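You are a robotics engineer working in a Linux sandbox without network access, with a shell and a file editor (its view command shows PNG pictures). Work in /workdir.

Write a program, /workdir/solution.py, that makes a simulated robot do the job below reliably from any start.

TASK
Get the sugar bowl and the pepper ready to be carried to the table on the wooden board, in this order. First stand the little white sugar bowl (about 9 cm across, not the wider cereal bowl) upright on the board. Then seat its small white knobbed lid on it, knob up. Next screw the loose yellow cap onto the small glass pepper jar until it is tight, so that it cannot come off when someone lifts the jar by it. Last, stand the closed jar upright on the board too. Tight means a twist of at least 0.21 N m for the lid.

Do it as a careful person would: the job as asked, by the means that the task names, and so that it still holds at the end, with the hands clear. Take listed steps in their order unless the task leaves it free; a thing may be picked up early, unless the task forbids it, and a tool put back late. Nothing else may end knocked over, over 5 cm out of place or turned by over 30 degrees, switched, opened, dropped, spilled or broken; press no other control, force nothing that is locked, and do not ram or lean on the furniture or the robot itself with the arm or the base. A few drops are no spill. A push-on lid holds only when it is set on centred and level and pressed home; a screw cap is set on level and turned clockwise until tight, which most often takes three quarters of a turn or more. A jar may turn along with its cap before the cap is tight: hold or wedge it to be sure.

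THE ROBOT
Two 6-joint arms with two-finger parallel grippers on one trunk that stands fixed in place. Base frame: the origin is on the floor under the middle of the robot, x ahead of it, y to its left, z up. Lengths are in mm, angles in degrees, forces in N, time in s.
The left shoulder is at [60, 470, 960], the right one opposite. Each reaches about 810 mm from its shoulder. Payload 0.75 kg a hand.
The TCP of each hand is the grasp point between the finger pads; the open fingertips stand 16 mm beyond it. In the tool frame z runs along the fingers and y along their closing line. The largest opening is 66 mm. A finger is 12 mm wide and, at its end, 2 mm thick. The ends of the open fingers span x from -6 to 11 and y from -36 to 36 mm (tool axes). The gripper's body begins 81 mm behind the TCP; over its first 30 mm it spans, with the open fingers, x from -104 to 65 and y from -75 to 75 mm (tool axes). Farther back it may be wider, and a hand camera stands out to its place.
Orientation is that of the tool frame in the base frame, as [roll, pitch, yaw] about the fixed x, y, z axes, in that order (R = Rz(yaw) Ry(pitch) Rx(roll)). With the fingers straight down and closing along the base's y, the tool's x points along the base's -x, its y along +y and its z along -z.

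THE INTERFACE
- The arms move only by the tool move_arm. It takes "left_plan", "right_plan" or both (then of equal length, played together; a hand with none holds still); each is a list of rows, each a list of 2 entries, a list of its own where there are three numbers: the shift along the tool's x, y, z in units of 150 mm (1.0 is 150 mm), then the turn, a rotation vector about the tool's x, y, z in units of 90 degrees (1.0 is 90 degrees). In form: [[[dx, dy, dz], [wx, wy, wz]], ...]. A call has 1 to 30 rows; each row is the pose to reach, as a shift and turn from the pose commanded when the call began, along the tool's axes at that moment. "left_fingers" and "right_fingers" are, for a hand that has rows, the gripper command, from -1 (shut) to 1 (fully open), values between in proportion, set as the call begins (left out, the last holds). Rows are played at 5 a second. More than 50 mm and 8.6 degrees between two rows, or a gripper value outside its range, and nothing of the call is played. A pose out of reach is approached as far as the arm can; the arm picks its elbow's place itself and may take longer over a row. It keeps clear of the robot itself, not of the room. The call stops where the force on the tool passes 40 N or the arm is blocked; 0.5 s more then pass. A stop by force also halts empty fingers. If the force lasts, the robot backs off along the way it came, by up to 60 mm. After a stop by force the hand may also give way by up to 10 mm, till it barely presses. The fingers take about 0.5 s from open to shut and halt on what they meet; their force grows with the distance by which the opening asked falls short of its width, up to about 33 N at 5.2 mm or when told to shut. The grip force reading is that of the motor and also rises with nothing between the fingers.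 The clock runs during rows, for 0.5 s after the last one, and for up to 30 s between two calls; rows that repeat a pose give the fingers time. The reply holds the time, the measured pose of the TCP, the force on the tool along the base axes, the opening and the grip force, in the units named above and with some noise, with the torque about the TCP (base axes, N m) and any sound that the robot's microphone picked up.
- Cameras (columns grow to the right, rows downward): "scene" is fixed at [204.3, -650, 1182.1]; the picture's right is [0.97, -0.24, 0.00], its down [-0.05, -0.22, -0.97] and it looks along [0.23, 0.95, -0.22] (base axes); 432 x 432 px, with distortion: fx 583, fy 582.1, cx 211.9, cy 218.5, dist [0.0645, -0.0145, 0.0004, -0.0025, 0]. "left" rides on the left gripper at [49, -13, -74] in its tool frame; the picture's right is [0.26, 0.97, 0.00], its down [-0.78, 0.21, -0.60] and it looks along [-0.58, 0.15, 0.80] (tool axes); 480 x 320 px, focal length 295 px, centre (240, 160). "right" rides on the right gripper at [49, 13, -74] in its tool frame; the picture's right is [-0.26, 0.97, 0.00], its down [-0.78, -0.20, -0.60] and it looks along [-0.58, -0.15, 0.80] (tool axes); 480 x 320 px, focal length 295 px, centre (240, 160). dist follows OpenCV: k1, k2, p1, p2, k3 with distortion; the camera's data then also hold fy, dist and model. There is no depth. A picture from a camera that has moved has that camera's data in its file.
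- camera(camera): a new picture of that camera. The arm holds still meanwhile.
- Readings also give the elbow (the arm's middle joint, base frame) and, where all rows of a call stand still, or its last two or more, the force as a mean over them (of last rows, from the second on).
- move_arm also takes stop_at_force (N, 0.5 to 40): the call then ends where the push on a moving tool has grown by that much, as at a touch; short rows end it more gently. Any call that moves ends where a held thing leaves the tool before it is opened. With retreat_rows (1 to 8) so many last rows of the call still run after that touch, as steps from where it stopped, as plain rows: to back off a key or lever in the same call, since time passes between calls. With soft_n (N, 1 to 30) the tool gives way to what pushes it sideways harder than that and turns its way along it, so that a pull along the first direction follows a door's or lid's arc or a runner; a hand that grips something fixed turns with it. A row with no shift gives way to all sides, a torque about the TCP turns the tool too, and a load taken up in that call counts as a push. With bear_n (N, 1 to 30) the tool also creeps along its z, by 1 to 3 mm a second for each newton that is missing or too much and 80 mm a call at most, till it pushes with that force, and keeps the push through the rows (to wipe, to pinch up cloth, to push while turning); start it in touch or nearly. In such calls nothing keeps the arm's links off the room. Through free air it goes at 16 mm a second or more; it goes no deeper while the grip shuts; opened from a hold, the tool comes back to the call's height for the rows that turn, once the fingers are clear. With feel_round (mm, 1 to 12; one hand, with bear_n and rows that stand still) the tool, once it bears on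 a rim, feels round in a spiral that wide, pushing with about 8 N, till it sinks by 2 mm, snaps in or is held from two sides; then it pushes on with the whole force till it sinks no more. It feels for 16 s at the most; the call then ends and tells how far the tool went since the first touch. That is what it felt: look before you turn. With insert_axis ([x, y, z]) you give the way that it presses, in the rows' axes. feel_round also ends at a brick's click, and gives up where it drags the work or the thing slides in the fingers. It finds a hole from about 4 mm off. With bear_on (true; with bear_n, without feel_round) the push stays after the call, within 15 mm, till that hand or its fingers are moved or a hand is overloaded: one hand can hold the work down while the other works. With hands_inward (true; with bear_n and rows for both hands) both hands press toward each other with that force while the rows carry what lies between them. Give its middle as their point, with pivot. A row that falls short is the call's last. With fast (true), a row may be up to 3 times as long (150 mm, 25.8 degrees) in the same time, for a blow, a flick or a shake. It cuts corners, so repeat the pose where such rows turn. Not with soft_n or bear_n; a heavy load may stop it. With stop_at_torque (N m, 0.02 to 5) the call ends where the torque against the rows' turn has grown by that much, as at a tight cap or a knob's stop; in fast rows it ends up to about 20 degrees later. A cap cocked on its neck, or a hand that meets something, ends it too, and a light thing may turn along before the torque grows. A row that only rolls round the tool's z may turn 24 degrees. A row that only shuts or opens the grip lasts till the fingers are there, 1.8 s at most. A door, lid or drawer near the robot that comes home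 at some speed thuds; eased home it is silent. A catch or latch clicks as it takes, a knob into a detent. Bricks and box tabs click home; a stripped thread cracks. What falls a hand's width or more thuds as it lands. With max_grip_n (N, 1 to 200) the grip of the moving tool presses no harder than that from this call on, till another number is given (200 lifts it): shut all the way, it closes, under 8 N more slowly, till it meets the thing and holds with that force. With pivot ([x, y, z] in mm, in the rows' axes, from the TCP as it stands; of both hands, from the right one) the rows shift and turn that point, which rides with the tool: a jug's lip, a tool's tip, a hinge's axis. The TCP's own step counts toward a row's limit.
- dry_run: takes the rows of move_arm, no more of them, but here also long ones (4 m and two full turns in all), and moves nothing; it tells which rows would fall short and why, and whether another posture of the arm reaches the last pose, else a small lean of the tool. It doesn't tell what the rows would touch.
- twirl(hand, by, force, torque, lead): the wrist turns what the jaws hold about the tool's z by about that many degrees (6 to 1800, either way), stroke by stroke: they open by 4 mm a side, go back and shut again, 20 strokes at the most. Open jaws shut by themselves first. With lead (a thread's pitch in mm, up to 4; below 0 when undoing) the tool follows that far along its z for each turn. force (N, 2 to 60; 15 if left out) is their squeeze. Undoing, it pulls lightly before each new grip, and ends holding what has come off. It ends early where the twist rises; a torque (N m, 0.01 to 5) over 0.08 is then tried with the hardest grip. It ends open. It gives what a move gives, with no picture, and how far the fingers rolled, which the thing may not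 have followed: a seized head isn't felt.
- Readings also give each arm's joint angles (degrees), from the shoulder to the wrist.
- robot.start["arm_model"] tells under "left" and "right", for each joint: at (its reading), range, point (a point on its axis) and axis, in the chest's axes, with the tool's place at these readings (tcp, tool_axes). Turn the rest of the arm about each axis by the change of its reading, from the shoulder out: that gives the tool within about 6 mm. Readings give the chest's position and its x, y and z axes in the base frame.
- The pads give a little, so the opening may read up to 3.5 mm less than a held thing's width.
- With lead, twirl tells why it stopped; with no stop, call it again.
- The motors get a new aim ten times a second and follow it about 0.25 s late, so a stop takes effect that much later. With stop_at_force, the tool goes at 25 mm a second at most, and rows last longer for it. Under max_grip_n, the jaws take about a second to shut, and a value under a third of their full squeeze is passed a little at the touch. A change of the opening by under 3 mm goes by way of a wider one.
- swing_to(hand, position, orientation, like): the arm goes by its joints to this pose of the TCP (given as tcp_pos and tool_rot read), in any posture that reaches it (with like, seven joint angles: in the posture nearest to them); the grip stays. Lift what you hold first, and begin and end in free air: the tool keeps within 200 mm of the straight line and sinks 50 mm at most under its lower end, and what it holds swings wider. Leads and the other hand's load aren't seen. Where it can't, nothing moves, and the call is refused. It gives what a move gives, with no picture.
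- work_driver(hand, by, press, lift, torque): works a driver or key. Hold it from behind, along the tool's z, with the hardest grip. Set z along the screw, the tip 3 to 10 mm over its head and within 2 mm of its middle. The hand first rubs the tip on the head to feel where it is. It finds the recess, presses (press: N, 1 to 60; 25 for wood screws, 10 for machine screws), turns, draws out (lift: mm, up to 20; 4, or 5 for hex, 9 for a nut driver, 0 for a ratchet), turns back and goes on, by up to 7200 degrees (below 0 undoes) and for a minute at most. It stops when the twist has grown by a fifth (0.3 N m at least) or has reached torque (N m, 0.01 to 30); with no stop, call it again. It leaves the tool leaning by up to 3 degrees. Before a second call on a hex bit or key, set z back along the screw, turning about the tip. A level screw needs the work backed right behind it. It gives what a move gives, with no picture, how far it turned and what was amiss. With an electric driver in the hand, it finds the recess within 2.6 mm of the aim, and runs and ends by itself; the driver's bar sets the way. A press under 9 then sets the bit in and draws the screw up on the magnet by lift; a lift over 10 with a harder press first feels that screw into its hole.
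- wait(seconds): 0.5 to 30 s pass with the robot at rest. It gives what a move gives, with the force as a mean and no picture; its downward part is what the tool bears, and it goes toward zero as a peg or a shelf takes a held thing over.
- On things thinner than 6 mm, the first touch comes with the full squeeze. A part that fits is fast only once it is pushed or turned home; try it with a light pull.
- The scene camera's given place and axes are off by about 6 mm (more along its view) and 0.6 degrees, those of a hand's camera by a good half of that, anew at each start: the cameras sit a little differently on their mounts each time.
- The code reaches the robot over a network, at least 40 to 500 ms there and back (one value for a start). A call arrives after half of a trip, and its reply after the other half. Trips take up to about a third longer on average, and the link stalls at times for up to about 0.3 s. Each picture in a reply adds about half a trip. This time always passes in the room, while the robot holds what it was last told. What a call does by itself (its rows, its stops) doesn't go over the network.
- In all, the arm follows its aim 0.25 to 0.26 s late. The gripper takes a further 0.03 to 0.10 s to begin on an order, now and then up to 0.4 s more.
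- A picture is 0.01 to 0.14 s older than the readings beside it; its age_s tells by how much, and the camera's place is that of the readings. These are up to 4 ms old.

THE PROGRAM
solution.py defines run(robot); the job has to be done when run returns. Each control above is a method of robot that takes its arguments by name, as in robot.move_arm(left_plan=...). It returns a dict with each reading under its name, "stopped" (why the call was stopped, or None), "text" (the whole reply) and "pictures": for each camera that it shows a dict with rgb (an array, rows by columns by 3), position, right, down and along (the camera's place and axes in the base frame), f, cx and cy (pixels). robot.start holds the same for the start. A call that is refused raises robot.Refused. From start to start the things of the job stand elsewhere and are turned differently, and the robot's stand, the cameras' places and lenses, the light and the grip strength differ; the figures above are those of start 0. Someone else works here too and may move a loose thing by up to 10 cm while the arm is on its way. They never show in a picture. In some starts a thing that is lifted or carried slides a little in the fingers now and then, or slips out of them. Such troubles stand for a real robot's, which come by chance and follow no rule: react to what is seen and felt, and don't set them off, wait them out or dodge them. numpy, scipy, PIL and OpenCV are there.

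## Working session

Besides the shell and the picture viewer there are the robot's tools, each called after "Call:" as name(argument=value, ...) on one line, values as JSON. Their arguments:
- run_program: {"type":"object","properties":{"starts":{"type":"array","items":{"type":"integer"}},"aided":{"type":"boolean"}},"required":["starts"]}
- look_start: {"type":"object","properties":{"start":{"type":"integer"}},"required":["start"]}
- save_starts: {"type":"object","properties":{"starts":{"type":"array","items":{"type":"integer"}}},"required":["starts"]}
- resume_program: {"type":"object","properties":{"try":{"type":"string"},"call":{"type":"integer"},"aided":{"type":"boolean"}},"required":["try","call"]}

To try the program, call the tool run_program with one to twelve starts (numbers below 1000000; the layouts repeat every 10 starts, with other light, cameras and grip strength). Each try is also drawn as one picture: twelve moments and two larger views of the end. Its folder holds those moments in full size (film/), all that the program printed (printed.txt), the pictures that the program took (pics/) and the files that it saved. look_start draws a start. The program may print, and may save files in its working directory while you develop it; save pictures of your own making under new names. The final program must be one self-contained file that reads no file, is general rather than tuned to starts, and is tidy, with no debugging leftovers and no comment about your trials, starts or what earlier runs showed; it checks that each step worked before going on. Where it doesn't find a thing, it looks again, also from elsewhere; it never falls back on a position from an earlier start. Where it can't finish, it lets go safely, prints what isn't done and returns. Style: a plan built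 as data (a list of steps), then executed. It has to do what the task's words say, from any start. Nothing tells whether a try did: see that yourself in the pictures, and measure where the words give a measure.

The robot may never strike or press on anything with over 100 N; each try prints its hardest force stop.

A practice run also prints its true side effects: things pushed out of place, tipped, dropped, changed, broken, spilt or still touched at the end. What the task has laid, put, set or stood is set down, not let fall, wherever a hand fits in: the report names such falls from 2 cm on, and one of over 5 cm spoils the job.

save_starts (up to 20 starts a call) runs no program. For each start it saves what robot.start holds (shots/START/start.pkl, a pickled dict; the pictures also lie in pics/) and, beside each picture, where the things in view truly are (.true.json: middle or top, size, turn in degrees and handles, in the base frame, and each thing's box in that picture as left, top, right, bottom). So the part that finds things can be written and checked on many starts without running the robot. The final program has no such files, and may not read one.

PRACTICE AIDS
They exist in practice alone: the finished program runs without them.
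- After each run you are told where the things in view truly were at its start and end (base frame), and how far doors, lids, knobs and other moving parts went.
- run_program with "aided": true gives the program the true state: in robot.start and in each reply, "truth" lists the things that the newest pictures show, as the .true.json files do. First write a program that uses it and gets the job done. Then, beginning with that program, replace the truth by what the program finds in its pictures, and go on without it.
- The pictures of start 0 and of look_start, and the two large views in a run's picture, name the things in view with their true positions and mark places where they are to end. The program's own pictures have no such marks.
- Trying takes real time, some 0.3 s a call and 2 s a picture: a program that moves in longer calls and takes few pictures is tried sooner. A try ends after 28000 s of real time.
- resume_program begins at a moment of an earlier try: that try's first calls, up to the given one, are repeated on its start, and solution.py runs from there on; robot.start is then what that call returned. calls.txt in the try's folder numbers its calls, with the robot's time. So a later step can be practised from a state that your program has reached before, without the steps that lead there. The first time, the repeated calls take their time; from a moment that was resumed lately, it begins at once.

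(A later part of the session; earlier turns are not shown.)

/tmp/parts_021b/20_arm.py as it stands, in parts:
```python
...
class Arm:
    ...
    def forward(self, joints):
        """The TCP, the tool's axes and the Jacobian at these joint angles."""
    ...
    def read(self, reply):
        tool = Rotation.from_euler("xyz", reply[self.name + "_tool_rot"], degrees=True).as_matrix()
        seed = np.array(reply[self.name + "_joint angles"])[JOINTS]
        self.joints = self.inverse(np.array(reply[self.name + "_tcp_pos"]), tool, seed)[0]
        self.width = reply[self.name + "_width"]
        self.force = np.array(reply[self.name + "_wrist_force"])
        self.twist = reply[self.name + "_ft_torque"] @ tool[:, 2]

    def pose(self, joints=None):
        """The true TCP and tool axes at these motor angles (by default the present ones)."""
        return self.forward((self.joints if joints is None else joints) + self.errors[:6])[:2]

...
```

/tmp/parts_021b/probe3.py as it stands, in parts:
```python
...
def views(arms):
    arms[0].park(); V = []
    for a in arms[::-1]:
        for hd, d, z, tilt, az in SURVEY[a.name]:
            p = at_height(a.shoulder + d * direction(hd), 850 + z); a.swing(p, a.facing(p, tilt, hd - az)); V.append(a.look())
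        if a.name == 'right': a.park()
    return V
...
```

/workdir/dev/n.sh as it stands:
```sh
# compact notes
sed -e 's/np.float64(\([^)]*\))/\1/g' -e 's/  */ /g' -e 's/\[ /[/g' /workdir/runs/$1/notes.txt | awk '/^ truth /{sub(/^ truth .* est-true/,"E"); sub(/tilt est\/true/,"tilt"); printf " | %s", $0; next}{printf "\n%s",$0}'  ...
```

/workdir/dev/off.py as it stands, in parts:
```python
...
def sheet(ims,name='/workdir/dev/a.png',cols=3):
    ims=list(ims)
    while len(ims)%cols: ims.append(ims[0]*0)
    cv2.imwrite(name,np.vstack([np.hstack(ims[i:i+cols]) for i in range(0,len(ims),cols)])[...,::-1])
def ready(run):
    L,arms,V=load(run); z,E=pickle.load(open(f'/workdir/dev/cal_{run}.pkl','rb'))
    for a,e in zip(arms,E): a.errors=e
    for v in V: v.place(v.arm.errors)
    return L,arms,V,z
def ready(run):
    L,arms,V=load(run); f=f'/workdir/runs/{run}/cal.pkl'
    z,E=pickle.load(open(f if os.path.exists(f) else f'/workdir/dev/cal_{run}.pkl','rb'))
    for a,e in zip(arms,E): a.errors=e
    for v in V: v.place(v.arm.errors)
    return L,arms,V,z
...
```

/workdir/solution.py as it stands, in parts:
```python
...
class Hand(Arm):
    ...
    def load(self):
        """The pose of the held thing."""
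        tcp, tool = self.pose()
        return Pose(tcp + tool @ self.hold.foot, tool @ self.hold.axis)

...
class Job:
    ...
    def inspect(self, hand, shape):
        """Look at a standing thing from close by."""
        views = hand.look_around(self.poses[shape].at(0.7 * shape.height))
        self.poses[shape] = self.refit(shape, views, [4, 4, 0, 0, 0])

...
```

```bash
cd /workdir; sh dev/n.sh 022_start52 220 | grep -v '^ find' | sed -n '1,/transfer left pepper/p' | head -120
```

```text
calibration 850.12 0.27
front 331.0 board [435.6 246.3] 89121
gauge [0.1 -3.3 0.1] level 850.12
found cereal bowl [644.6 86.4 850.1] 0.5 | E [4.5 -0.3 0. ] tilt 0.0 0 true [640.0, 90.0, 884.0] yaw -90.0
found sugar bowl [448.4 -20.2 850.1] 0.55 | E [0.4 0.1 0.5] tilt 0.0 0 true [448.0, -17.0, 882.0] yaw -91.0
found sugar bowl's lid [344.2 -13.3 850.1] 0.82 | E [0.1 1. 0. ] tilt 0.0 0 true [344.0, -11.0, 868.0] yaw 178.0
found pepper jar [386. -124.3 850.1] 0.43 | E [-0.1 -0.1 0. ] tilt 0.0 0 true [386.0, -121.0, 900.0] yaw 119.0
found yellow cap [429.6 -193.5 850.1] 0.49 | E [-0.5 -0.2 0. ] tilt 0.0 0 true [430.0, -190.0, 859.0] yaw 90.0
snapshot 33
transfer left sugar bowl [448.4 -20.2 850.1] -> [470. 315. 872.1] [25, 0, -36.3] 0
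 confirm 0.7
take sugar bowl [25, 0, -36.3] shift [-1.6 1. 2.7] match 0.7 | E [-1.3 1.1 3.2] tilt 0.0 0 true [448.0, -17.0, 882.0] yaw -91.0
 confirm 0.65
take sugar bowl [25, 0, -36.3] shift [-1.3 0.8 2.7] match 0.65 | E [-0.9 0.9 3.2] tilt 0.0 0 true [448.0, -17.0, 882.0] yaw -91.0
 at grasp [0.3 1.3 1.2]
 width 5.2 moved by grip [0.6 0.9 1. ]
 in hand sugar bowl shift [0.1 2.8 0.7] axis [-0.8 -1.7 57.3] match 0.46 width 5.2 | E [-1.8 1.3 2.9] tilt 1.8 1 true [449.0, -16.0, 891.0] yaw -90.0
 carry cost [104, 77, 64, 57, 51, 44, 51, 57, 86, 117, 141] 45
 call 50 move_arm ['stopped in row 18 (left hand): the held thing left the tool; the commanded pose is now the measured one']
TROUBLE the left hand was stopped in row 18 (left hand): the held thing left the tool; the commanded pose is now the measured one
front 306.0 board [435.7 245.1] 88732
found cereal bowl [643.4 85.9 850.1] 0.51 | E [3.4 -0.8 0. ] tilt 0.0 0 true [640.0, 90.0, 884.0] yaw -90.0
found sugar bowl [416. 13. 850.1] 0.52 | E [1. 0.3 0.5] tilt 0.0 0 true [415.0, 16.0, 882.0] yaw -72.0
found sugar bowl's lid [343.2 -13.9 850.1] 0.69 | E [0.1 0.4 0. ] tilt 0.0 0 true [343.0, -11.0, 868.0] yaw 178.0
found pepper jar [386.1 -124.2 850.1] 0.41 | E [-0. 0.1 0. ] tilt 0.0 0 true [386.0, -121.0, 900.0] yaw 119.0
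found yellow cap [429. -192.7 850.1] 0.49 | E [-1.1 0.5 0. ] tilt 0.0 0 true [430.0, -190.0, 859.0] yaw 90.0
snapshot 86
transfer left sugar bowl [416. 13. 850.1] -> [470. 315. 872.1] [15, 0, -36.3] 0
 confirm 0.51
take sugar bowl [15, 0, -36.3] shift [-1.8 1. 3.5] match 0.51 | E [-0.9 1.3 4. ] tilt 0.0 0 true [415.0, 16.0, 882.0] yaw -72.0
 confirm 0.63
take sugar bowl [15, 0, -36.3] shift [-1.6 0.3 3. ] match 0.63 | E [-0.7 0.6 3.5] tilt 0.0 0 true [415.0, 16.0, 882.0] yaw -72.0
 at grasp [-0.1 -1.2 0.5]
 width 5.7 moved by grip [0.1 -0.3 0.7]
 in hand sugar bowl shift [1.1 0.4 -1.4] axis [-1.2 -1.9 57.3] match 0.52 width 5.7 | E [-0.8 1.3 0.2] tilt 2.3 2 true [416.0, 16.0, 894.0] yaw -72.0
 carry cost [114, 88, 78, 71, 65, 58, 65, 71, 78, 92, 149] 42
 in hand sugar bowl shift [-0. -0.4 0.5] axis [0.1 0.6 57.3] match 0.56 width 5.7 | E [2.6 -0. 1.5] tilt 0.7 1 true [469.0, 319.0, 925.0] yaw -40.0
 over [0.1 -0.3 6.1] [9.7 -4.6 -7.3]
 down [0.5 -1.4 1.5] [2. -1.2 12.7]
refit sugar bowl 3 shift [-0.1 2.7 0. ] axis [0. 0. 57.3] match 0.52 | E [3.3 0.5 0.5] tilt 0.0 0 true [467.0, 319.0, 904.0] yaw -40.0
snapshot 119
transfer left sugar bowl's lid [343.2 -13.9 850.1] -> [470.4 316.2 930.1] [10, 0, 0] 0
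 confirm 0.34
TROUBLE the sugar bowl's lid isn't where it was
front 298.0 board [426.8 236.3] 81724
found cereal bowl [643.6 85.5 850.1] 0.49 | E [3.5 -1.2 0. ] tilt 0.0 0 true [640.0, 90.0, 884.0] yaw -90.0
found sugar bowl [470.1 315.9 872.1] 0.56 | E [3. 0.2 0.5] tilt 0.0 0 true [467.0, 319.0, 904.0] yaw -40.0
found sugar bowl's lid [430.9 -30.6 850.1] 0.8 | E [0.8 0.7 0. ] tilt 0.0 0 true [430.0, -28.0, 868.0] yaw -178.0
found pepper jar [385.9 -124.2 850.1] 0.49 | E [-0.2 0. 0. ] tilt 0.0 0 true [386.0, -121.0, 900.0] yaw 119.0
found yellow cap [429.5 -193.2 850.1] 0.59 | E [-0.6 0.1 0. ] tilt 0.0 0 true [430.0, -190.0, 859.0] yaw 90.0
snapshot 164
transfer left sugar bowl's lid [430.9 -30.6 850.1] -> [470.1 315.9 930.1] [20, 0, 0] 0
 confirm 0.82
take sugar bowl's lid [20, 0, 0] shift [-0.7 0.1 1.4] match 0.82 | E [0.1 0.8 1.4] tilt 0.0 0 true [430.0, -28.0, 868.0] yaw -178.0
 confirm 0.78
take sugar bowl's lid [20, 0, 0] shift [-0.7 0.4 1.4] match 0.78 | E [0.1 1.1 1.4] tilt 0.0 0 true [430.0, -28.0, 868.0] yaw -178.0
 at grasp [0.9 -0.3 1.1]
 width 18.6 moved by grip [1.7 -1.8 1.5]
 in hand sugar bowl's lid shift [-0.2 1.5 -0.1] axis [-1.5 1. 57.3] match 0.62 width 18.6 | E [-0. 1.3 1.3] tilt 1.8 0 true [430.0, -28.0, 877.0] yaw -178.0
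 carry cost [133, 124, 117, 110, 104, 97, 104, 110, 117, 141, 167] 46
 in hand sugar bowl's lid shift [-3.1 0.5 -2.4] axis [3.4 -1.7 57.2] match 0.28 width 18.8 | E [-7.5 6.5 6.6] tilt 1.4 45 true [478.0, 317.0, 948.0] yaw -146.0
 over [0.6 0. 5.5] [15.8 -5.5 1.3]
 down [-0.4 -2.3 -1.1] [0.4 0.9 6.2]
refit sugar bowl's lid 3 shift [6.8 -5.7 -0.4] axis [-8.3 4.3 56.5] match 0.21 | E [-40.2 23.6 57.4] tilt 9.4 0 true [514.0, 289.0, 890.0] yaw -156.0
TROUBLE the sugar bowl's lid isn't where it should be
front 304.0 board [422.9 228. ] 76787
found cereal bowl [644.7 86.1 850.1] 0.46 | E [4.6 -0.6 0. ] tilt 0.0 0 true [640.0, 90.0, 884.0] yaw -90.0
found sugar bowl [461.7 378.7 872.1] 0.61 | E [3.7 0. 0.5] tilt 0.0 0 true [458.0, 382.0, 904.0] yaw -26.0
found sugar bowl's lid [517.5 285.8 872.1] 0.79 | E [3.4 0.1 0. ] tilt 0.0 0 true [514.0, 289.0, 890.0] yaw -156.0
found pepper jar [386.4 -123.9 850.1] 0.44 | E [0.3 0.4 0. ] tilt 0.0 0 true [386.0, -121.0, 900.0] yaw 119.0
found yellow cap [429.2 -193.2 850.1] 0.46 | E [-0.9 0.1 0. ] tilt 0.0 0 true [430.0, -190.0, 859.0] yaw 90.0
snapshot 231
transfer left sugar bowl [461.7 378.7 872.1] -> [395. 300. 872.1] [15, 0, -36.3] 0
 confirm 0.67
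take sugar bowl [15, 0, -36.3] shift [-0.8 -0.4 4.4] match 0.67 | E [2.8 -0.4 4.9] tilt 0.0 0 true [458.0, 382.0, 904.0] yaw -26.0
 confirm 0.59
take sugar bowl [15, 0, -36.3] shift [-0.3 -0.1 2.7] match 0.59 | E [3.4 -0.1 3.2] tilt 0.0 0 true [458.0, 382.0, 904.0] yaw -26.0
 at grasp [-0.5 0.3 0.4]
 width 4.2 moved by grip [-0.8 0.3 -0.7]
 in hand sugar bowl shift [0. 5.2 2. ] axis [-0.2 -4.7 57.1] match 0.51 width 4.2 | E [3.6 1. 0.1] tilt 4.7 6 true [457.0, 384.0, 918.0] yaw -24.0
 carry cost [113, 107, 100, 93, 79, 44, 51, 57, 64, 73, 95] 22
 in hand sugar bowl shift [0.4 0. 0.8] axis [-0.7 -0.2 57.3] match 0.51 width 4.2 | E [2.5 0.5 1.7] tilt 0.8 2 true [393.0, 303.0, 926.0] yaw -38.0
 over [-0.2 -0.1 5.2] [-1.6 0.7 2.5]
 down [0.5 -0.9 1.7] [-2.5 0.9 13.5]
refit sugar bowl 3 shift [0.5 1.7 0. ] axis [0. 0. 57.3] match 0.58 | E [2.9 1.1 0.5] tilt 0.0 0 true [393.0, 303.0, 904.0] yaw -38.0
snapshot 259
transfer left sugar bowl's lid [517.5 285.8 872.1] -> [396. 300.8 930.1] [10, 0, 0] 0
 confirm 0.98
take sugar bowl's lid [10, 0, 0] shift [-0.5 0.3 2.4] match 0.98 | E [2.9 0.4 2.4] tilt 0.0 0 true [514.0, 289.0, 890.0] yaw -156.0
 confirm 0.93
take sugar bowl's lid [10, 0, 0] shift [-0.9 0.2 2.4] match 0.93 | E [2.6 0.3 2.4] tilt 0.0 0 true [514.0, 289.0, 890.0] yaw -156.0
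 at grasp [-0.5 0.4 0.7]
 width 18.4 moved by grip [0.2 0.5 2.5]
 in hand sugar bowl's lid shift [-0.1 0.2 -1. ] axis [-1.5 0.3 57.3] match 0.66 width 18.4 | E [2.9 0. 2.5] tilt 1.5 1 true [515.0, 289.0, 903.0] yaw -155.0
 carry cost [130, 124, 117, 110, 104, 97, 104, 110, 117, 124, 130] 24
 in hand sugar bowl's lid shift [0. -0.1 -5.1] axis [0. 0. 57.3] match 0.68 width 18.4 | E [2.2 1.3 2.2] tilt 0.0 1 true [394.0, 304.0, 959.0] yaw -161.0
 over [0.3 0. 6.2] [-4.4 2. -1.1]
 down [1.7 -0.4 2.6] [4.8 -2.3 19.5]
refit sugar bowl's lid 3 shift [-0.8 0.2 2.3] axis [0.9 -0.4 57.3] match 0.72 | E [3.1 0.8 2.3] tilt 1.0 0 true [394.0, 303.0, 948.0] yaw -162.0
snapshot 290
transfer left pepper jar [386.4 -123.9 850.1] -> [386.4 -123.9 850.1] [85, 0, 0] 0
```

```bash
cd /workdir; cat dev/tr.py; python3 dev/tr.py 022_start52 170 200 L "sugar bowl,sugar bowl lid" | cut -c1-220; ls runs/022_start52/pics | sed -n '1,400p' | tr '\n' ' ' | cut -c1-2500
```

```text
import sys; sys.path.insert(0,'/workdir/dev')
from off import *
def tr(run,lo,hi,hands='LR',names=('spice jar','lid')):
    L,arms,V,z=ready(run); n=-1
    for name,k,o in L:
        if o is None: continue
        n+=1
        if lo<=n<=hi:
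            s=f"{n} {name[:6]} t{o.get('t',0):.1f} "+''.join(x[0].upper()+str(len(k[x+'_plan'])) for x in('left','right') if x+'_plan' in k)+''.join(f" f{k[x+'_fingers']:.2f}" for x in('left','right') if x+'_fingers' in k)
            if 'left_tcp_pos' in o:
                for a in arms:
                    a.read(o); p,R=a.pose()
                    if a.name[0].upper() in hands: s+=f" | {np.round(p,1)} {lean(-R[:,2]):.1f} w{a.width} g{o[a.name+'_grip_force']} F{a.force}"
                s+=' '+str(o.get('stopped') or '')[:60]+' '.join(l for l in o['text'].split('\n') if 'sound' in l or 'heard' in l)
            for t in o.get('truth') or []:
                if name=='camera' and t['name'] in names and (t['name']!='lid' or t['size'][0]<45): s+=f" {t['name'][-4:]}{t['centre']} {t['tilt']}"
            print(s)
if __name__=='__main__': tr(sys.argv[1],int(sys.argv[2]),int(sys.argv[3]),sys.argv[4],sys.argv[5].split(','))
170 move_a t441.6 L5 f0.33 | [425.3 -22.3 913.3] 20.0 w43.7 g0.0 F[-14.5  17.6  -3.1] 
171 camera t0.0  bowl[467.0, 319.0, 904.0] 0  lid[430.0, -28.0, 868.0] 0
172 move_a t444.0 L5 | [431.1 -30.4 891.6] 20.1 w43.7 g0.0 F[-11.   17.7   0. ] 
173 move_a t446.2 L5 f-1.00 | [431.9 -32.  892. ] 20.5 w18.6 g33.0 F[-14.5  20.2   1.1] 
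174 move_a t448.0 L5 | [431.3 -31.9 900.5] 20.5 w18.6 g32.8 F[ 5.8 -7.  -7.3] 
175 camera t0.0  bowl[467.0, 319.0, 904.0] 0  lid[430.0, -28.0, 877.0] 0
176 move_a t449.9 L2 | [432.7 -32.5 902.1] 18.9 w18.6 g32.9 F[-13.5  18.   -1.6] 
177 move_a t456.6 L29 | [455.3 165.2 935.5] 20.4 w18.9 g32.9 F[ 11.8 -11.5   5.8] 
178 move_a t462.4 L25 | [473.8 319.  976.6] 17.4 w18.8 g33.2 F[ 8.8 -4.6 -3. ] 
179 camera t0.0  bowl[458.0, 382.0, 905.0] 0  lid[478.0, 317.0, 948.0] 45
180 move_a t464.1 L2 | [472.9 318.6 974.4] 18.2 w18.8 g33.0 F[16.7 -6.   0.3] 
181 move_a t465.3 L2 | [473.4 315.1 975.7] 18.9 w18.8 g32.9 F[15.8 -5.5  1.3] 
182 move_a t467.1 L5 | [472.1 312.8 969. ] 19.3 w18.8 g32.5 F[0.4 0.9 6.2] 
183 move_a t470.0 L5 f0.33 | [472.3 313.1 969. ] 19.3 w43.7 g0.0 F[-3.   2.1 -1.2] 
184 move_a t472.6 L9 | [ 453.7  320.2 1028.3] 19.3 w43.7 g0.1 F[ 2.4 -0.6 -9.6] 
185 move_a t475.4 L5 f1.00 | [ 453.8  320.2 1028.7] 19.4 w65.6 g0.1 F[-1.   1.1 -0.9] 
186 move_a t478.9 L13 | [ 433.8  271.  1020.1] 0.1 w65.6 g0.0 F[-14.4   8.9  -6.3] 
187 camera t0.0  bowl[458.0, 382.0, 904.0] 0  lid[514.0, 289.0, 890.0] 0
188 move_a t484.8 L23 | [ 441.6  361.5 1017.9] 0.4 w65.6 g0.0 F[14.4 -3.9  2.2] 
189 camera t0.0  bowl[458.0, 382.0, 904.0] 0  lid[514.0, 289.0, 890.0] 0
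190 move_a t488.6 L13 | [ 414.5  320.2 1015.2] 0.1 w65.6 g0.0 F[15.2 -5.3  4.1] 
191 camera t0.0  bowl[458.0, 382.0, 904.0] 0  lid[514.0, 289.0, 890.0] 0
192 move_a t492.2 L11 | [ 278.5  399.2 1100.7] 0.1 w65.6 g0.0 F[10.5 -4.1  5.2] 
193 move_a t495.6 L13 | [ 435.7  277.  1011.9] 0.6 w65.6 g0.0 F[-13.    7.5  -3.4] 
194 camera t0.0  bowl[458.0, 382.0, 904.0] 0  lid[514.0, 289.0, 890.0] 0
195 move_a t501.5 L23 | [ 445.1  361.5 1014.1] 0.2 w65.6 g0.0 F[16.7 -5.9  3.6] 
196 camera t0.0  bowl[458.0, 382.0, 904.0] 0  lid[514.0, 289.0, 890.0] 0
197 move_a t505.4 L13 | [ 419.7  321.3 1015.3] 0.2 w65.6 g0.0 F[13.9 -4.1  1.4] 
198 camera t0.0  bowl[458.0, 382.0, 904.0] 0  lid[514.0, 289.0, 890.0] 0
199 move_a t508.9 L11 | [ 278.8  399.8 1099.2] 0.4 w65.6 g0.2 F[11.2 -4.2  5.8] 
200 move_a t511.1 R7 | [ 278.4  400.  1098.9] 0.4 w65.6 g0.1 F[10.3 -3.5  3.7] 
000_left.json 000_left.png 000_right.json 000_right.png 000_scene.json 000_scene.png 004_right.json 004_right.png 006_right.json 006_right.png 009_right.json 009_right.png 011_right.json 011_right.png 015_right.json 015_right.png 017_right.json 017_right.png 020_right.json 020_right.png 024_left.json 024_left.png 026_left.json 026_left.png 029_left.json 029_left.png 031_left.json 031_left.png 034_left.json 034_left.png 036_left.json 036_left.png 039_left.json 039_left.png 041_left.json 041_left.png 048_left.json 048_left.png 052_left.json 052_left.png 060_left.json 060_left.png 072_right.json 072_right.png 074_right.json 074_right.png 077_right.json 077_right.png 079_right.json 079_right.png 082_right.json 082_right.png 084_right.json 084_right.png 086_right.json 086_right.png 090_left.json 090_left.png 092_left.json 092_left.png 094_left.json 094_left.png 097_left.json 097_left.png 099_left.json 099_left.png 102_left.json 102_left.png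 104_left.json 104_left.png 106_left.json 106_left.png 113_left.json 113_left.png 116_left.json 116_left.png 124_left.json 124_left.png 129_left.json 129_left.png 141_left.json 141_left.png 143_left.json 143_left.png 145_left.json 145_left.png 150_left.json 150_left.png 154_left.json 154_left.png 157_left.json 157_left.png 159_left.json 159_left.png 162_right.json 162_right.png 164_right.json 164_right.png 166_right.json 166_right.png 169_right.json 169_right.png 171_right.json 171_right.png 173_right.json 173_right.png 175_right.json 175_right.png 179_left.json 179_left.png 181_left.json 181_left.png 183_left.json 183_left.png 185_left.json 185_left.png 187_left.json 187_left.png 190_left.json 190_left.png 192_left.json 192_left.png 194_left.json 194_left.png 200_left.json 200_left.png 203_left.json 203_left.png 207_left.json 207_left.png 212_left.json 212_left.png 220_left.json 220_left.png 222_left.json 222_left.png 225_left.json 225_left.png 228_left.json 228_left.png 230_left.json 230_left.png 232_left.json 232_left.png 235_right.json 235_right.png 238_right.json 238_right.png 240_right.json 240_right.png 242_right.json 242_right.png 244_right.json 244_right.png 246_right.json 246_right.png 248_right.json 248_right.png 252_left.json 252_left.png 254_left.json 254_left.png 256_left.json 256_left.png 258_left.json 258_left.png 260_left.json 260_left.png 262_left.json 262_left.png 264_left.json 264_left.png 266_left.json 266_left.png 273_left.json 273_left.png 276_left.json 276_left.png 281_left.json 281_left.png 284_left.j
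```

```bash
cd /workdir; python3 dev/tr.py 022_start49 84 120 R "sugar bowl" | cut -c1-220; cat dev/off.py
```

```text
84 move_a t218.4 R2 | [ 520.6 -197.   915. ] 25.4 w29.9 g0.0 F[18.5 11.5 -1.2] 
85 move_a t220.3 R5 f-1.00 | [ 520.8 -198.   915.4] 25.4 w5.3 g33.0 F[ 9.1  6.2 -0.5] 
86 move_a t222.0 R5 | [ 518.8 -199.1  917.2] 24.5 w5.3 g33.1 F[-1.1 -0.2 -7.8] 
87 move_a t223.4 R4 | [ 522.2 -199.1  926.9] 25.4 w5.3 g32.5 F[ 5.3  2.7 -8.3] 
88 camera t0.0  bowl[504.0, -161.0, 899.0] 8
89 move_a t225.2 R3 | [ 519.7 -194.   947.2] 28.8 w3.6 g32.7 F[15.6  9.6 -1.5] 
90 move_a t226.5 R3 | [ 518.5 -195.2  944.6] 28.4 w3.6 g32.9 F[ 3.5 -0.2  6.9] 
91 move_a t227.6 R2 | [ 520.1 -198.2  943. ] 28.1 w3.6 g33.1 F[-0.2 -2.   7.6] 
92 move_a t228.7 R2 | [ 516.8 -195.8  937.9] 27.5 w3.4 g32.7 F[ 5.9  0.1 10.3] 
93 move_a t233.8 R22 | [490.9 -43.9 932.2] 26.9 w3.1 g32.6 F[-15.9 -19.9  -1.9] 
94 camera t0.0  bowl[470.0, -14.0, 883.0] 2
95 move_a t235.4 R3 | [493.9 -38.9 930.3] 28.2 w3.6 g33.0 F[ 0.2 -0.6 10.3] 
96 move_a t236.6 R2 | [495.7 -39.3 930.1] 28.9 w3.6 g32.7 F[11.5  9.2 18.3] 
97 move_a t237.7 R2 | [495.  -39.4 929.8] 28.9 w3.6 g33.0 F[12.7 13.8 18.8] 
98 move_a t238.7 R2 | [494.8 -40.4 929.9] 28.7 w3.6 g33.0 F[ 1.9  0.5 15.7] 
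99 move_a t239.8 R2 | [494.  -41.7 929.8] 28.0 w3.6 g33.3 F[ -8.9 -10.6  12.3] 
100 move_a t240.9 R2 | [494.5 -42.  929.5] 28.0 w3.7 g32.8 F[ 3.2  2.3 21. ] 
101 move_a t242.0 R2 | [495.8 -41.  929.2] 28.5 w3.7 g33.0 F[ 8.5  5.5 29.1] 
102 move_a t243.1 R2 | [496.2 -41.3 929. ] 28.5 w3.7 g32.7 F[ 8.7  5.8 29.8] 
103 move_a t244.2 R2 | [496.3 -41.8 928.9] 28.5 w3.8 g32.9 F[14.6 10.2 33. ] 
104 move_a t245.7 R8 | [497.  -42.  929.4] 28.8 w3.8 g33.4 F[-5.3 -5.9 -0.7] stopped in row 5 (right hand): the force on the tool passed 
105 move_a t247.2 R3 | [495.6 -41.6 938.4] 27.4 w3.6 g33.0 F[-19.4 -17.2  -4.6] 
106 move_a t252.3 R22 | [ 516.9 -197.6  939.9] 27.8 w3.2 g33.0 F[17.9 12.4 -0.8] 
107 move_a t253.8 R4 | [ 520.7 -203.4  931.2] 28.6 w3.4 g33.2 F[5.5 1.5 8.7] 
108 move_a t255.1 R3 | [ 520.7 -203.3  930.7] 28.8 w3.4 g32.7 F[ 7.1 -1.1 14.2] 
109 move_a t256.4 R3 | [ 520.7 -203.1  930.5] 28.8 w3.4 g32.7 F[14.1  1.  19.6] 
110 move_a t257.6 R3 | [ 520.4 -203.   930.5] 28.8 w3.4 g33.1 F[ 1.9 -8.9 16. ] 
111 move_a t258.9 R3 | [ 519.7 -202.7  930.2] 28.6 w3.4 g33.7 F[ -2.2 -12.5  17.6] 
112 move_a t260.2 R3 | [ 519.  -201.9  930.1] 28.5 w3.4 g32.7 F[ -1.3 -16.1  23.2] 
113 move_a t261.3 R2 | [ 514.8 -195.9  930. ] 28.2 w3.4 g33.5 F[-10.2 -17.1  24.3] 
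114 move_a t262.4 R2 | [ 514.9 -195.8  929.9] 28.2 w3.4 g33.3 F[ -4.8 -11.5  34.3] 
115 move_a t263.8 R2 | [ 515.3 -196.   930.5] 28.2 w3.6 g32.8 F[-1.3  0.4  3.1] stopped in row 2 (right hand): the force on the tool passed 
116 move_a t265.7 R5 f-0.09 | [ 515.6 -195.6  930.4] 28.4 w29.7 g0.2 F[5.5 4.4 3.4] 
117 move_a t268.0 R8 | [ 489.9 -207.9  989. ] 28.6 w29.7 g0.0 F[15.8  9.7 -0.3] 
118 move_a t269.9 R5 f1.00 | [ 489.  -208.1  989. ] 28.4 w65.4 g0.0 F[12.4  5.9 -1.7] 
119 move_a t271.0 R2 | [ 486.6 -207.8 1010.3] 28.0 w65.4 g0.2 F[-2.3 -0.2 -9. ] 
120 move_a t274.9 R16 | [ 281.7 -400.2 1099.7] 0.9 w65.4 g0.0 F[11.1  4.5  5.8] 
"""load the parts offline"""
import pickle, numpy as np, glob, os
np.set_printoptions(precision=2,suppress=True,linewidth=180)
_src=''.join(open(f).read() for f in sorted(glob.glob('/workdir/parts/[0-9]*.py')))
exec(compile(_src,'parts','exec'))
class Stub:
    def __init__(s,start): s.start=start
def load(run):
    L=pickle.load(open(f'/workdir/runs/{run}/log.pkl','rb'))
    start=L[0][2]; arms={h:Arm(Stub(start),h) for h in('left','right')}; V=[]; truth={}; n=-1
    for name,k,o in L:
        if o is None: continue
        n+=1
        for t in o.get('truth') or []:
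            if 'centre' in t and not (t['name']=='lid' and t['size'][0]>45): truth[t['name']]=t
        if 'left_tcp_pos' in o:
            for a in arms.values(): a.read(o)
        if name=='camera' and k['camera']!='scene':
            v=View(arms[k['camera']],o['pictures'][k['camera']]); v.truth=dict(truth); v.call=n; v.width=v.arm.width; V.append(v)
    return L,list(arms.values()),V
def sheet(ims,name='/workdir/dev/a.png',cols=3):
    ims=list(ims)
    while len(ims)%cols: ims.append(ims[0]*0)
    cv2.imwrite(name,np.vstack([np.hstack(ims[i:i+cols]) for i in range(0,len(ims),cols)])[...,::-1])
def ready(run):
    L,arms,V=load(run); z,E=pickle.load(open(f'/workdir/dev/cal_{run}.pkl','rb'))
    for a,e in zip(arms,E): a.errors=e
    for v in V: v.place(v.arm.errors)
    return L,arms,V,z
def ready(run):
    L,arms,V=load(run); f=f'/workdir/runs/{run}/cal.pkl'
    z,E=pickle.load(open(f if os.path.exists(f) else f'/workdir/dev/cal_{run}.pkl','rb'))
    for a,e in zip(arms,E): a.errors=e
    for v in V: v.place(v.arm.errors)
    return L,arms,V,z
def trace(run,lo,hi,hand=0):
    L,arms,V,z=ready(run); a=arms[hand]; n=-1
    for name,k,o in L:
        if o is None: continue
        n+=1
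        if lo<=n<=hi and 'left_tcp_pos' in o:
            a.read(o); p,R=a.pose()
            print(n,name,len(k.get(a.name+'_plan',[])),np.round(p,1),'tilt',round(lean(-R[:,2]),1),'w',a.width,'g',o[a.name+'_grip_force'],'F',a.force,'T',o[a.name+'_ft_torque'],o['stopped'] or '')
def draw(v,shape,pose,col=(255,0,0),im=None,k=2):
    if im is None: im=cv2.resize((255*(v.rgb/255.)**.7).astype(np.uint8),None,fx=k,fy=k,interpolation=cv2.INTER_CUBIC)
    A=pose.axes(); p,_=shape.outline((v.position-pose.foot)@A)
    for u in v.project(pose.foot+p@A.T):
        if np.abs(u).max()<2000: cv2.circle(im,tuple(np.round((u+.5)*k-.5).astype(int)),1,col,-1)
    return im
def commands(run,hand=0):
    """true commanded joints after each call, rebuilt from the rows"""
    L=pickle.load(open(f'/workdir/runs/{run}/log.pkl','rb')); a=Arm(Stub(L[0][2]),('left','right')[hand])
    p,R=a.forward(a.joints)[:2]; n=-1; out=[]; q=a.joints.copy()
    for name,k,o in L:
        if o is None: continue
        n+=1
        if 'left_tcp_pos' not in o or n==0: continue
        q0=a.joints.copy(); a.read(o); rows=k.get(a.name+'_plan')
        if rows: p,R=p+R@np.array(rows[-1][0])*150,R@turn(np.array(rows[-1][1])*90)
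        if name in('swing_to','twirl') and k['hand']==a.name: return out
        if o['stopped'] and rows: p,R=a.forward(a.joints)[:2]
        c=a.inverse(p,R,a.joints)[0]
        if rows: out.append((n,len(rows),a.joints.copy(),a.joints-q0,c-a.joints,c-q,o['t'],a.force.copy(),np.array(o[a.name+'_ft_torque'])))
        q=c
    return out
def torques(a,q,f,T):
    J=a.forward(q)[2]; return J[:3].T@f/1000*57.2958+J[3:].T@T
def jtrace(run,lo,hi,hand=0):
    L,arms,V=load(run); a=arms[hand]
    for n,k,q,dq,tr,dc,t,f,T in commands(run,hand):
        J=a.forward(q)[2]; tf=-J[:3].T@f/1000*57.2958; tau=tf-J[3:].T@T; tau[[1,2,4]]-=tf[4]
        if lo<=n<=hi: print(n,k,'q',q[[1,2]].round(),'dcmd',dc[[1,2,4]],'dq',dq[[1,2,4]],'trail',tr[[1,2,4]],'tau',tau[[1,2,4]].round(1))
```

```bash
cd /workdir; cat > /tmp/v.py <<'EOF'
import sys; sys.path.insert(0,'/workdir/dev')
from off import *
ims=[]
for run,calls in (('022_start52',(175,179,187)),('022_start49',(88,94))):
    L,arms,V,z=ready(run)
    for v in V:
        if v.call in calls: ims.append(v.rgb)
sheet(ims)
L,arms,V,z=ready('022_start52'); n=-1; a=arms[0]
for name,k,o in L:
    if o is None: continue
    n+=1
    if n in (177,178):
        p,R=a.forward(a.joints)[:2]; tp=a.pose()[0]
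        for r in k['left_plan']: print(n,np.round(tp+R@np.array(r[0])*150,0),end=' ')
        print(); print(o['text'][-400:])
    if 'left_tcp_pos' in o: a.read(o)
EOF
python3 /tmp/v.py; ls runs/022_start52/film
```

```text
177 [434. -28. 926.] 177 [434. -23. 924.] 177 [435. -17. 924.] 177 [435. -12. 924.] 177 [436.  -6. 923.] 177 [437.  -0. 923.] 177 [437.   6. 923.] 177 [437.  10. 927.] 177 [437.  14. 932.] 177 [437.  18. 937.] 177 [438.  23. 941.] 177 [439.  29. 944.] 177 [440.  37. 943.] 177 [440.  44. 943.] 177 [441.  52. 942.] 177 [442.  60. 942.] 177 [443.  69. 942.] 177 [444.  77. 941.] 177 [445.  86. 941.] 177 [446.  95. 940.] 177 [447. 104. 940.] 177 [448. 114. 940.] 177 [448. 123. 939.] 177 [449. 133. 939.] 177 [450. 142. 938.] 177 [451. 152. 938.] 177 [452. 162. 938.] 177 [453. 171. 937.] 177 [453. 171. 937.] 
1.5, -162.2]
right_wrist_force: [1.0, 0.3, 0.1]
right_ft_torque: [0.0, -0.02, 0.02]
right_width: 66.0
right_grip_force: 0.0
right_joint angles: [16.7, -25.1, 0.0, 106.8, 2.9, 96.9, -0.8]
right_elbow: [-8.1, -488.1, 1255.7]
left joints allow a turn about the tool's z of: [170.0, -170.0]
chest position: [-0.1, -0.2, 959.9]
chest axes: [[1.0, 0.0, 0.0001], [0.0, 1.0, 0.0001], [-0.0001, -0.0001, 1.0]]
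178 [456. 182. 908.] 178 [457. 189. 930.] 178 [460. 192. 941.] 178 [460. 197. 949.] 178 [461. 202. 957.] 178 [461. 207. 964.] 178 [462. 212. 971.] 178 [462. 216. 978.] 178 [463. 221. 985.] 178 [463. 226. 989.] 178 [463. 234. 986.] 178 [464. 242. 986.] 178 [464. 249. 986.] 178 [465. 255. 986.] 178 [466. 262. 986.] 178 [467. 268. 986.] 178 [467. 275. 986.] 178 [468. 280. 986.] 178 [468. 286. 986.] 178 [469. 292. 986.] 178 [470. 297. 986.] 178 [470. 303. 986.] 178 [471. 308. 986.] 178 [471. 313. 986.] 178 [471. 313. 986.] 
l_rot: [177.2, 1.5, -162.2]
right_wrist_force: [0.5, 0.5, 0.7]
right_ft_torque: [0.0, 0.02, 0.01]
right_width: 66.0
right_grip_force: 0.1
right_joint angles: [16.7, -25.1, 0.0, 106.8, 2.9, 96.9, -0.8]
right_elbow: [-8.1, -488.1, 1255.7]
left joints allow a turn about the tool's z of: [170.0, -170.0]
chest position: [-0.0, -0.1, 959.9]
chest axes: [[1.0, 0.0, 0.0], [0.0, 1.0, 0.0], [0.0, 0.0, 1.0]]
00_0s.png
01_39s.png
02_69s.png
03_142s.png
04_206s.png
05_327s.png
06_435s.png
07_605s.png
08_829s.png
09_1078s.png
10_1199s.png
11_1372s.png
```

View /workdir/dev/a.png

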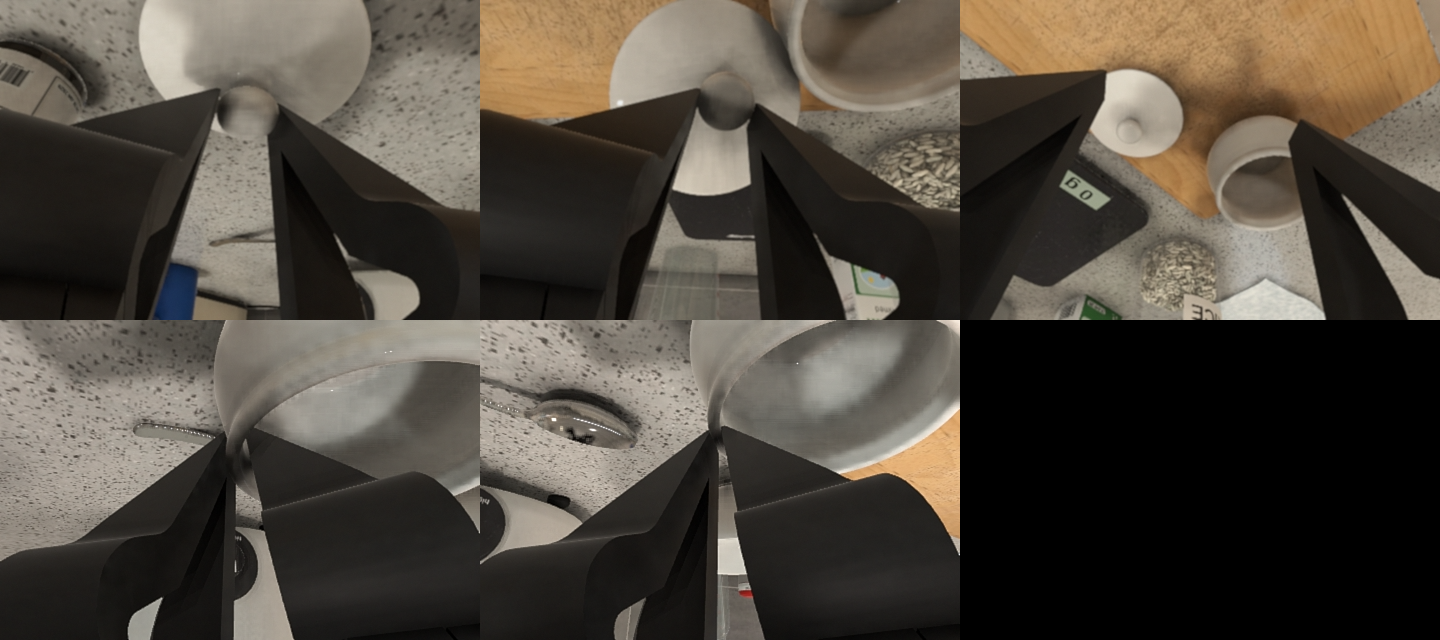

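```bash
cd /workdir; cat > /tmp/v.py <<'EOF'
import sys; sys.path.insert(0,'/workdir/dev')
from off import *
for run,lo,hi in (('022_start49',299,400),('022_start52',300,470),('021_start45',168,250),('021_start46',130,230)):
    L,arms,V,z=ready(run); n=-1; a=arms[0]; p0=None; print(run); last=None
    for name,k,o in L:
        if o is None: continue
        n+=1
        if 'left_tcp_pos' in o: a.read(o)
        if lo<=n<=hi and name=='camera' and k['camera']=='left':
            t=[t for t in o['truth'] if t['name']=='spice jar']
            if not t: continue
            p,R=a.pose(); p=p+R@[2.5,0,5]
            if p0 is None: p0=p; t0=np.array(t[0]['centre'])
            s=f"{np.round(p-p0,1)[:2]} {(t[0]['centre']-t0)[:2]} t{t[0]['tilt']} w{a.width}"
            print(n,s,end=' | ')
    print()
EOF
python3 /tmp/v.py | sed 's/  */ /g'
```

```text
022_start49
305 [0. 0.] [0. 0.] t0 w40.8 | 307 [ 0.1 -0. ] [0. 0.] t0 w40.8 | 314 [-0. -0.1] [0. 0.] t0 w40.8 | 316 [ 0.1 -0. ] [0. 0.] t0 w40.8 | 322 [ 0.1 -0.1] [0. 0.] t0 w40.8 | 324 [0.4 0.1] [0. 0.] t0 w40.8 | 330 [-1.7 -1. ] [-3. -1.] t1 w40.7 | 332 [-2. -1.1] [-3. -1.] t0 w40.7 | 343 [-1.9 -1.1] [-3. -1.] t0 w40.7 | 345 [-1.8 -1. ] [-3. -1.] t0 w40.7 | 353 [-1.8 -1. ] [-3. -1.] t0 w40.7 | 355 [-1.5 -0.9] [-2. -1.] t0 w40.7 | 366 [-1.5 -0.9] [-2. -1.] t0 w40.7 | 368 [-1.4 -0.8] [-2. 0.] t0 w40.7 | 375 [-1.5 -0.9] [-2. -1.] t0 w40.7 | 377 [-1.4 -0.8] [-2. 0.] t0 w40.4 | 389 [-1.4 -0.8] [-2. 0.] t0 w40.4 | 391 [-1.2 -0.7] [-2. 0.] t1 w40.4 | 396 [-0.1 0.1] [-1. 0.] t1 w40.4 | 399 [0.4 0.1] [-1. 1.] t1 w40.4 | 
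022_start52
302 [0. 0.] [0. 0.] t0 w40.6 | 332 [ 0.9 -1.6] [ 1. -2.] t0 w40.6 | 334 [ 1.2 -1.4] [ 1. -2.] t0 w40.6 | 345 [ 1. -1.5] [ 1. -2.] t0 w40.3 | 347 [ 1.3 -1.4] [ 1. -2.] t0 w40.3 | 355 [ 1.2 -1.5] [ 1. -2.] t0 w40.3 | 357 [ 1.4 -1.3] [ 1. -2.] t0 w40.3 | 366 [ 1.3 -1.5] [ 1. -2.] t0 w40.3 | 368 [ 1.4 -1.4] [ 1. -2.] t0 w40.3 | 381 [ 1.1 -1.6] [ 1. -2.] t0 w40.3 | 383 [ 1.5 -1.3] [ 1. -2.] t0 w40.3 | 395 [ 1.3 -1.5] [ 1. -2.] t0 w40.3 | 397 [ 1.4 -1.4] [ 1. -2.] t0 w40.3 | 407 [ 1.2 -1.5] [ 1. -2.] t0 w40.3 | 409 [ 1.5 -1.3] [ 1. -2.] t0 w40.3 | 421 [-0.5 -2.8] [-1. -3.] t0 w40.3 | 423 [-0.5 -2.7] [-1. -3.] t0 w40.3 | 433 [-0.4 -2.8] [-1. -3.] t0 w40.3 | 435 [-0.2 -2.6] [-1. -3.] t0 w40.3 | 445 [-0.2 -2.7] [ 0. -3.] t0 w40.3 | 447 [-0.1 -2.6] [ 0. -3.] t0 w40.3 | 457 [-0.1 -2.6] [ 0. -3.] t0 w40.3 | 459 [ 0.3 -2.3] [ 0. -2.] t0 w40.3 | 468 [ 0.3 -2.4] [ 0. -2.] t0 w40.3 | 470 [ 0.6 -2.2] [ 0. -2.] t0 w40.3 | 
021_start45
176 [0. 0.] [0. 0.] t0 w40.9 | 178 [ 0.2 -0.1] [0. 0.] t0 w40.9 | 186 [ 0. -0.2] [0. 0.] t0 w40.9 | 188 [ 0.1 -0.2] [0. 0.] t0 w40.9 | 194 [ 0.1 -0.2] [0. 0.] t0 w40.9 | 196 [ 0.5 -0. ] [1. 0.] t0 w40.9 | 212 [ 0.2 -0.2] [0. 0.] t0 w40.4 | 214 [ 0.4 -0.1] [0. 0.] t0 w40.4 | 221 [ 0.3 -0.2] [1. 0.] t0 w40.4 | 223 [ 0.6 -0. ] [1. 0.] t0 w40.4 | 233 [ 0.3 -0.2] [1. 0.] t0 w40.4 | 235 [ 0.6 -0. ] [1. 0.] t0 w40.4 | 241 [ 0.3 -0.2] [1. 0.] t0 w40.4 | 243 [ 0.2 -0.2] [0. 0.] t0 w40.4 | 247 [-0.1 -0.4] [0. 0.] t0 w40.4 | 250 [-0. -0.3] [0. 0.] t0 w40.4 | 
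021_start46
151 [0. 0.] [0. 0.] t0 w40.8 | 153 [0.4 0.3] [0. 0.] t0 w40.8 | 165 [0.1 0. ] [0. 0.] t0 w40.8 | 167 [0.1 0. ] [0. 0.] t0 w40.8 | 179 [0.1 0. ] [0. 0.] t0 w40.8 | 181 [0.3 0.1] [0. 0.] t0 w40.8 | 197 [0. 0.] [0. 0.] t0 w40.8 | 199 [0.2 0.1] [0. 0.] t0 w40.8 | 206 [0. 0.] [0. 0.] t0 w40.8 | 208 [0.3 0.2] [0. 0.] t0 w40.8 | 216 [-0.4 -0.6] [-1. 0.] t0 w40.8 | 218 [-0.3 -0.6] [-1. 0.] t0 w40.8 | 223 [-0.4 -0.7] [-1. 0.] t0 w40.8 | 225 [-0.5 -0.7] [-1. 0.] t0 w40.8 | 230 [-0.4 -0.7] [-1. 0.] t0 w40.8 | 
```

```bash
cd /workdir; grep -h "in hand" runs/02[12]_*/notes.txt runs/017*/notes.txt runs/019*/notes.txt | sed 's/  */ /g; s/\[ /[/g' | awk '{n=$3" "$4; for(i=1;i<=NF;i++) if($i=="match") m=$(i+1); a[n]=a[n]" "m} END{for(k in a) print k, a[k]}'; for r in runs/02[12]_* runs/017* runs/019*; do sh dev/n.sh $(basename $r) 200 | grep "in hand" | grep -v "cap" | python3 -c "
import sys,re,numpy as np
for l in sys.stdin:
    g=re.findall(r'\[(.*?)\]',l); s=np.array(g[0].split(),float); e=np.array(g[2].split(),float)
    if abs(s[2])>3 or abs(e[2])>4.5: print('$r'[5:],l.strip()[:190])
"; done
```

```text
sugar bowl  0.74 0.66 0.68 0.6 0.4 0.39 0.41 0.52 0.29 0.3 0.48 0.49 0.4 0.38 0.72 0.72 0.54 0.2 0.54 0.48 0.51 0.62 0.38 0.35 0.46 0.52 0.56 0.51 0.51 0.5 0.64 0.29 0.44 0.42 0.5 0.4 0.35 0.42 0.57 0.31 0.52 0.3 0.54 0.39 0.46 0.44 0.42 0.41 0.41 0.62 0.8 0.49 0.54 0.2 0.38 0.35
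pepper jar  0.98 0.85 0.97 0.75 0.99 0.83 1.0 0.87 0.99 0.98 0.99 0.91 0.98 0.84
yellow cap  0.54 0.38 0.54 0.39 0.46 0.42 0.5 0.42 0.36 0.46 0.4 0.5 0.54 0.34 0.56 0.38 0.38 0.29 0.51 0.44 0.35 0.51 0.5 0.41 0.48 0.45 0.41 0.48 0.41 0.46 0.54 0.32 0.54 0.4 0.57 0.41 0.35 0.28 0.31 0.28 0.34 0.42 0.29 0.28 0.54 0.4 0.41 0.42 0.56 0.39 0.34 0.28 0.32 0.35 0.26 0.32 0.3 0.3 0.36 0.35 0.28 0.45 0.5 0.35 0.52 0.32 0.56 0.28 0.49 0.45 0.56 0.39 0.57 0.28 0.49 0.41 0.51 0.38 0.57 0.49 0.51 0.41 0.55 0.4 0.51 0.42 0.55 0.44 0.54 0.46 0.51 0.44
sugar bowl's  0.69 0.62 0.65 0.78 0.74 0.62 0.7 0.71 0.68 0.7 0.71 0.61 0.65 0.56 0.66 0.75 0.72 0.62 0.57 0.61 0.62 0.62 0.28 0.66 0.68 0.72 0.74 0.61 0.65 0.71 0.68 0.65 0.68 0.65 0.64 0.69 0.72 0.69 0.74 0.72 0.7 0.68 0.72 0.59 0.7 0.66 0.66 0.7 0.7 0.62 0.71
closed pepper  1.0 0.6 1.0 0.81 1.0 0.88 1.0 0.7 0.99 0.79 1.0 0.78 0.99 0.77 0.99 0.79 0.99 0.82 1.0 0.9 1.0 0.77 1.0 0.73
021_start34 in hand closed pepper jar shift [-0.4 0.7 -3.2] axis [-0.4 0.8 57.3] match 0.6 width 41.3 | E [-2.8 0.1 3.1] tilt 1.3 2 true [426.0, 212.0, 931.0] yaw 160.0
021_start40 in hand sugar bowl shift [5.6 3.3 3.8] axis [-6. -3.1 56.9] match 0.68 width 5.2 | E [-0.9 -0.3 1.7] tilt 6.7 7 true [496.0, -21.0, 896.0] yaw -105.0
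022_start48 in hand closed pepper jar shift [0. -0.1 0.4] axis [0.1 -0.9 57.3] match 0.79 width 41.3 | E [-2.7 -1.3 5.1] tilt 1.0 2 true [396.0, 269.0, 933.0] yaw 163.0
022_start49 in hand sugar bowl shift [-0.9 3.9 -1.8] axis [-2.4 -3.5 57.1] match 0.2 width 3.1 | E [0.1 0.4 13.9] tilt 0.9 2 true [470.0, -14.0, 883.0] yaw 108.0
022_start49 in hand sugar bowl shift [-2.5 -0.7 -0.9] axis [1.4 1.1 57.3] match 0.48 width 4.3 | E [1.2 -0.7 -5.3] tilt 1.8 3 true [470.0, -12.0, 909.0] yaw 107.0
022_start52 in hand sugar bowl's lid shift [-3.1 0.5 -2.4] axis [3.4 -1.7 57.2] match 0.28 width 18.8 | E [-7.5 6.5 6.6] tilt 1.4 45 true [478.0, 317.0, 948.0] yaw -146.0
022_start52 in hand sugar bowl's lid shift [0. -0.1 -5.1] axis [0. 0. 57.3] match 0.68 width 18.4 | E [2.2 1.3 2.2] tilt 0.0 1 true [394.0, 304.0, 959.0] yaw -161.0
019_start38 in hand sugar bowl shift [-8. -8. -3.4] axis [3. 3.1 57.1] match 0.49 width 3.2 | E [-9.7 -0.3 12.3] tilt 4.3 13 true [442.0, 425.0, 910.0] yaw 6.0
019_start39 in hand sugar bowl shift [2.8 2.7 2.3] axis [0.6 -2.2 57.3] match 0.2 width 5.5 | E [5.8 5.2 8.7] tilt 2.3 5 true [471.0, 317.0, 919.0] yaw 124.0
```

```bash
cd /workdir; cat > dev/hand_cases.py <<'EOF'
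"""replay a run against its log and keep each in-hand fit"""
import sys,pickle,os,tempfile,inspect,numpy as np
def cases(run):
    d=f'/workdir/runs/{run}'; L=[x for x in pickle.load(open(d+'/log.pkl','rb')) if x[2] is not None]
    os.chdir(tempfile.mkdtemp()); G={'__name__':'sol'}; 
    import types; m=types.ModuleType('sol'); sys.modules['sol']=m; G=m.__dict__
    exec(compile(open(d+'/solution.py').read(),'sol','exec'),G)
    out=[]; st={'n':0}
    class R:
        start=L[0][2]; Refused=type('Refused',(Exception,),{})
        def __getattr__(s,name):
            def f(**k):
                st['n']+=1; nm,kk,o=L[st['n']]; assert nm==name,(st['n'],nm,name); return o
            return f
    fit=G['fit']
    def spy(shape,views,pose,spread,pivot=0.0):
        r=fit(shape,views,pose,spread,pivot); fr=inspect.currentframe().f_back
        if fr.f_code.co_name=='check_load':
            v=views[0]; h=fr.f_locals['self']; S=h.robot
            out.append(dict(run=run,call=st['n'],shape=shape.name,rgb=v.rgb,lens=v.lens,position=v.position,axes=v.axes,clear=v.clear,pale=v.pale,grey=v.grey,hand=h.pose(),width=h.width,before=(pose.foot,pose.axis),got=(r.foot,r.axis,r.match),truth=S.truth.get(S.NAMES[shape.name]),offset=S.offset))
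        return r
    G['fit']=spy; G['run'](R())
    pickle.dump(out,open(f'/tmp/cases_{run}.pkl','wb')); print(run,len(out),st['n'],len(L))
for r in sys.argv[1:]: cases(r)
EOF
R=$(ls runs | grep -E '^(017|019|021|022)_'); export OMP_NUM_THREADS=1; echo $R | tr ' ' '\n' | timeout 570 xargs -P2 -n1 python3 dev/hand_cases.py 2>&1 | grep -v '^Done\|^Trouble' | tail -40
```

```text
017_start20 6 232 233
017_start21 6 364 365
017_start22 6 245 246
017_start23 6 284 285
017_start25 6 204 205
017_start26 6 224 225
019_start31 6 249 250
019_start37 6 250 251
Not done: seat the lid on the sugar bowl; screw the cap tight onto the pepper jar; stand the pepper jar on the board
019_start34 6 434 435
019_start39 6 253 254
019_start38 9 559 560
021_start34 6 219 220
021_start40 9 347 348
Not done: seat the lid on the sugar bowl; screw the cap tight onto the pepper jar; stand the pepper jar on the board
019_start42 6 335 336
021_start42 10 275 276
```

```bash
cd /workdir; export OMP_NUM_THREADS=1; ls runs | grep -E '^(021_start4[356]|022)' | timeout 575 xargs -P2 -n1 python3 dev/hand_cases.py 2>&1 | grep -v '^Done\|^Trouble' | tail -40
```

```text
021_start45 12 335 336
021_start43 6 344 345
021_start46 12 314 315
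022_start47 6 240 241
022_start48 6 237 238
022_start51 8 300 301
022_start49 18 478 479
022_start53 6 252 253
022_start52 25 678 679
```

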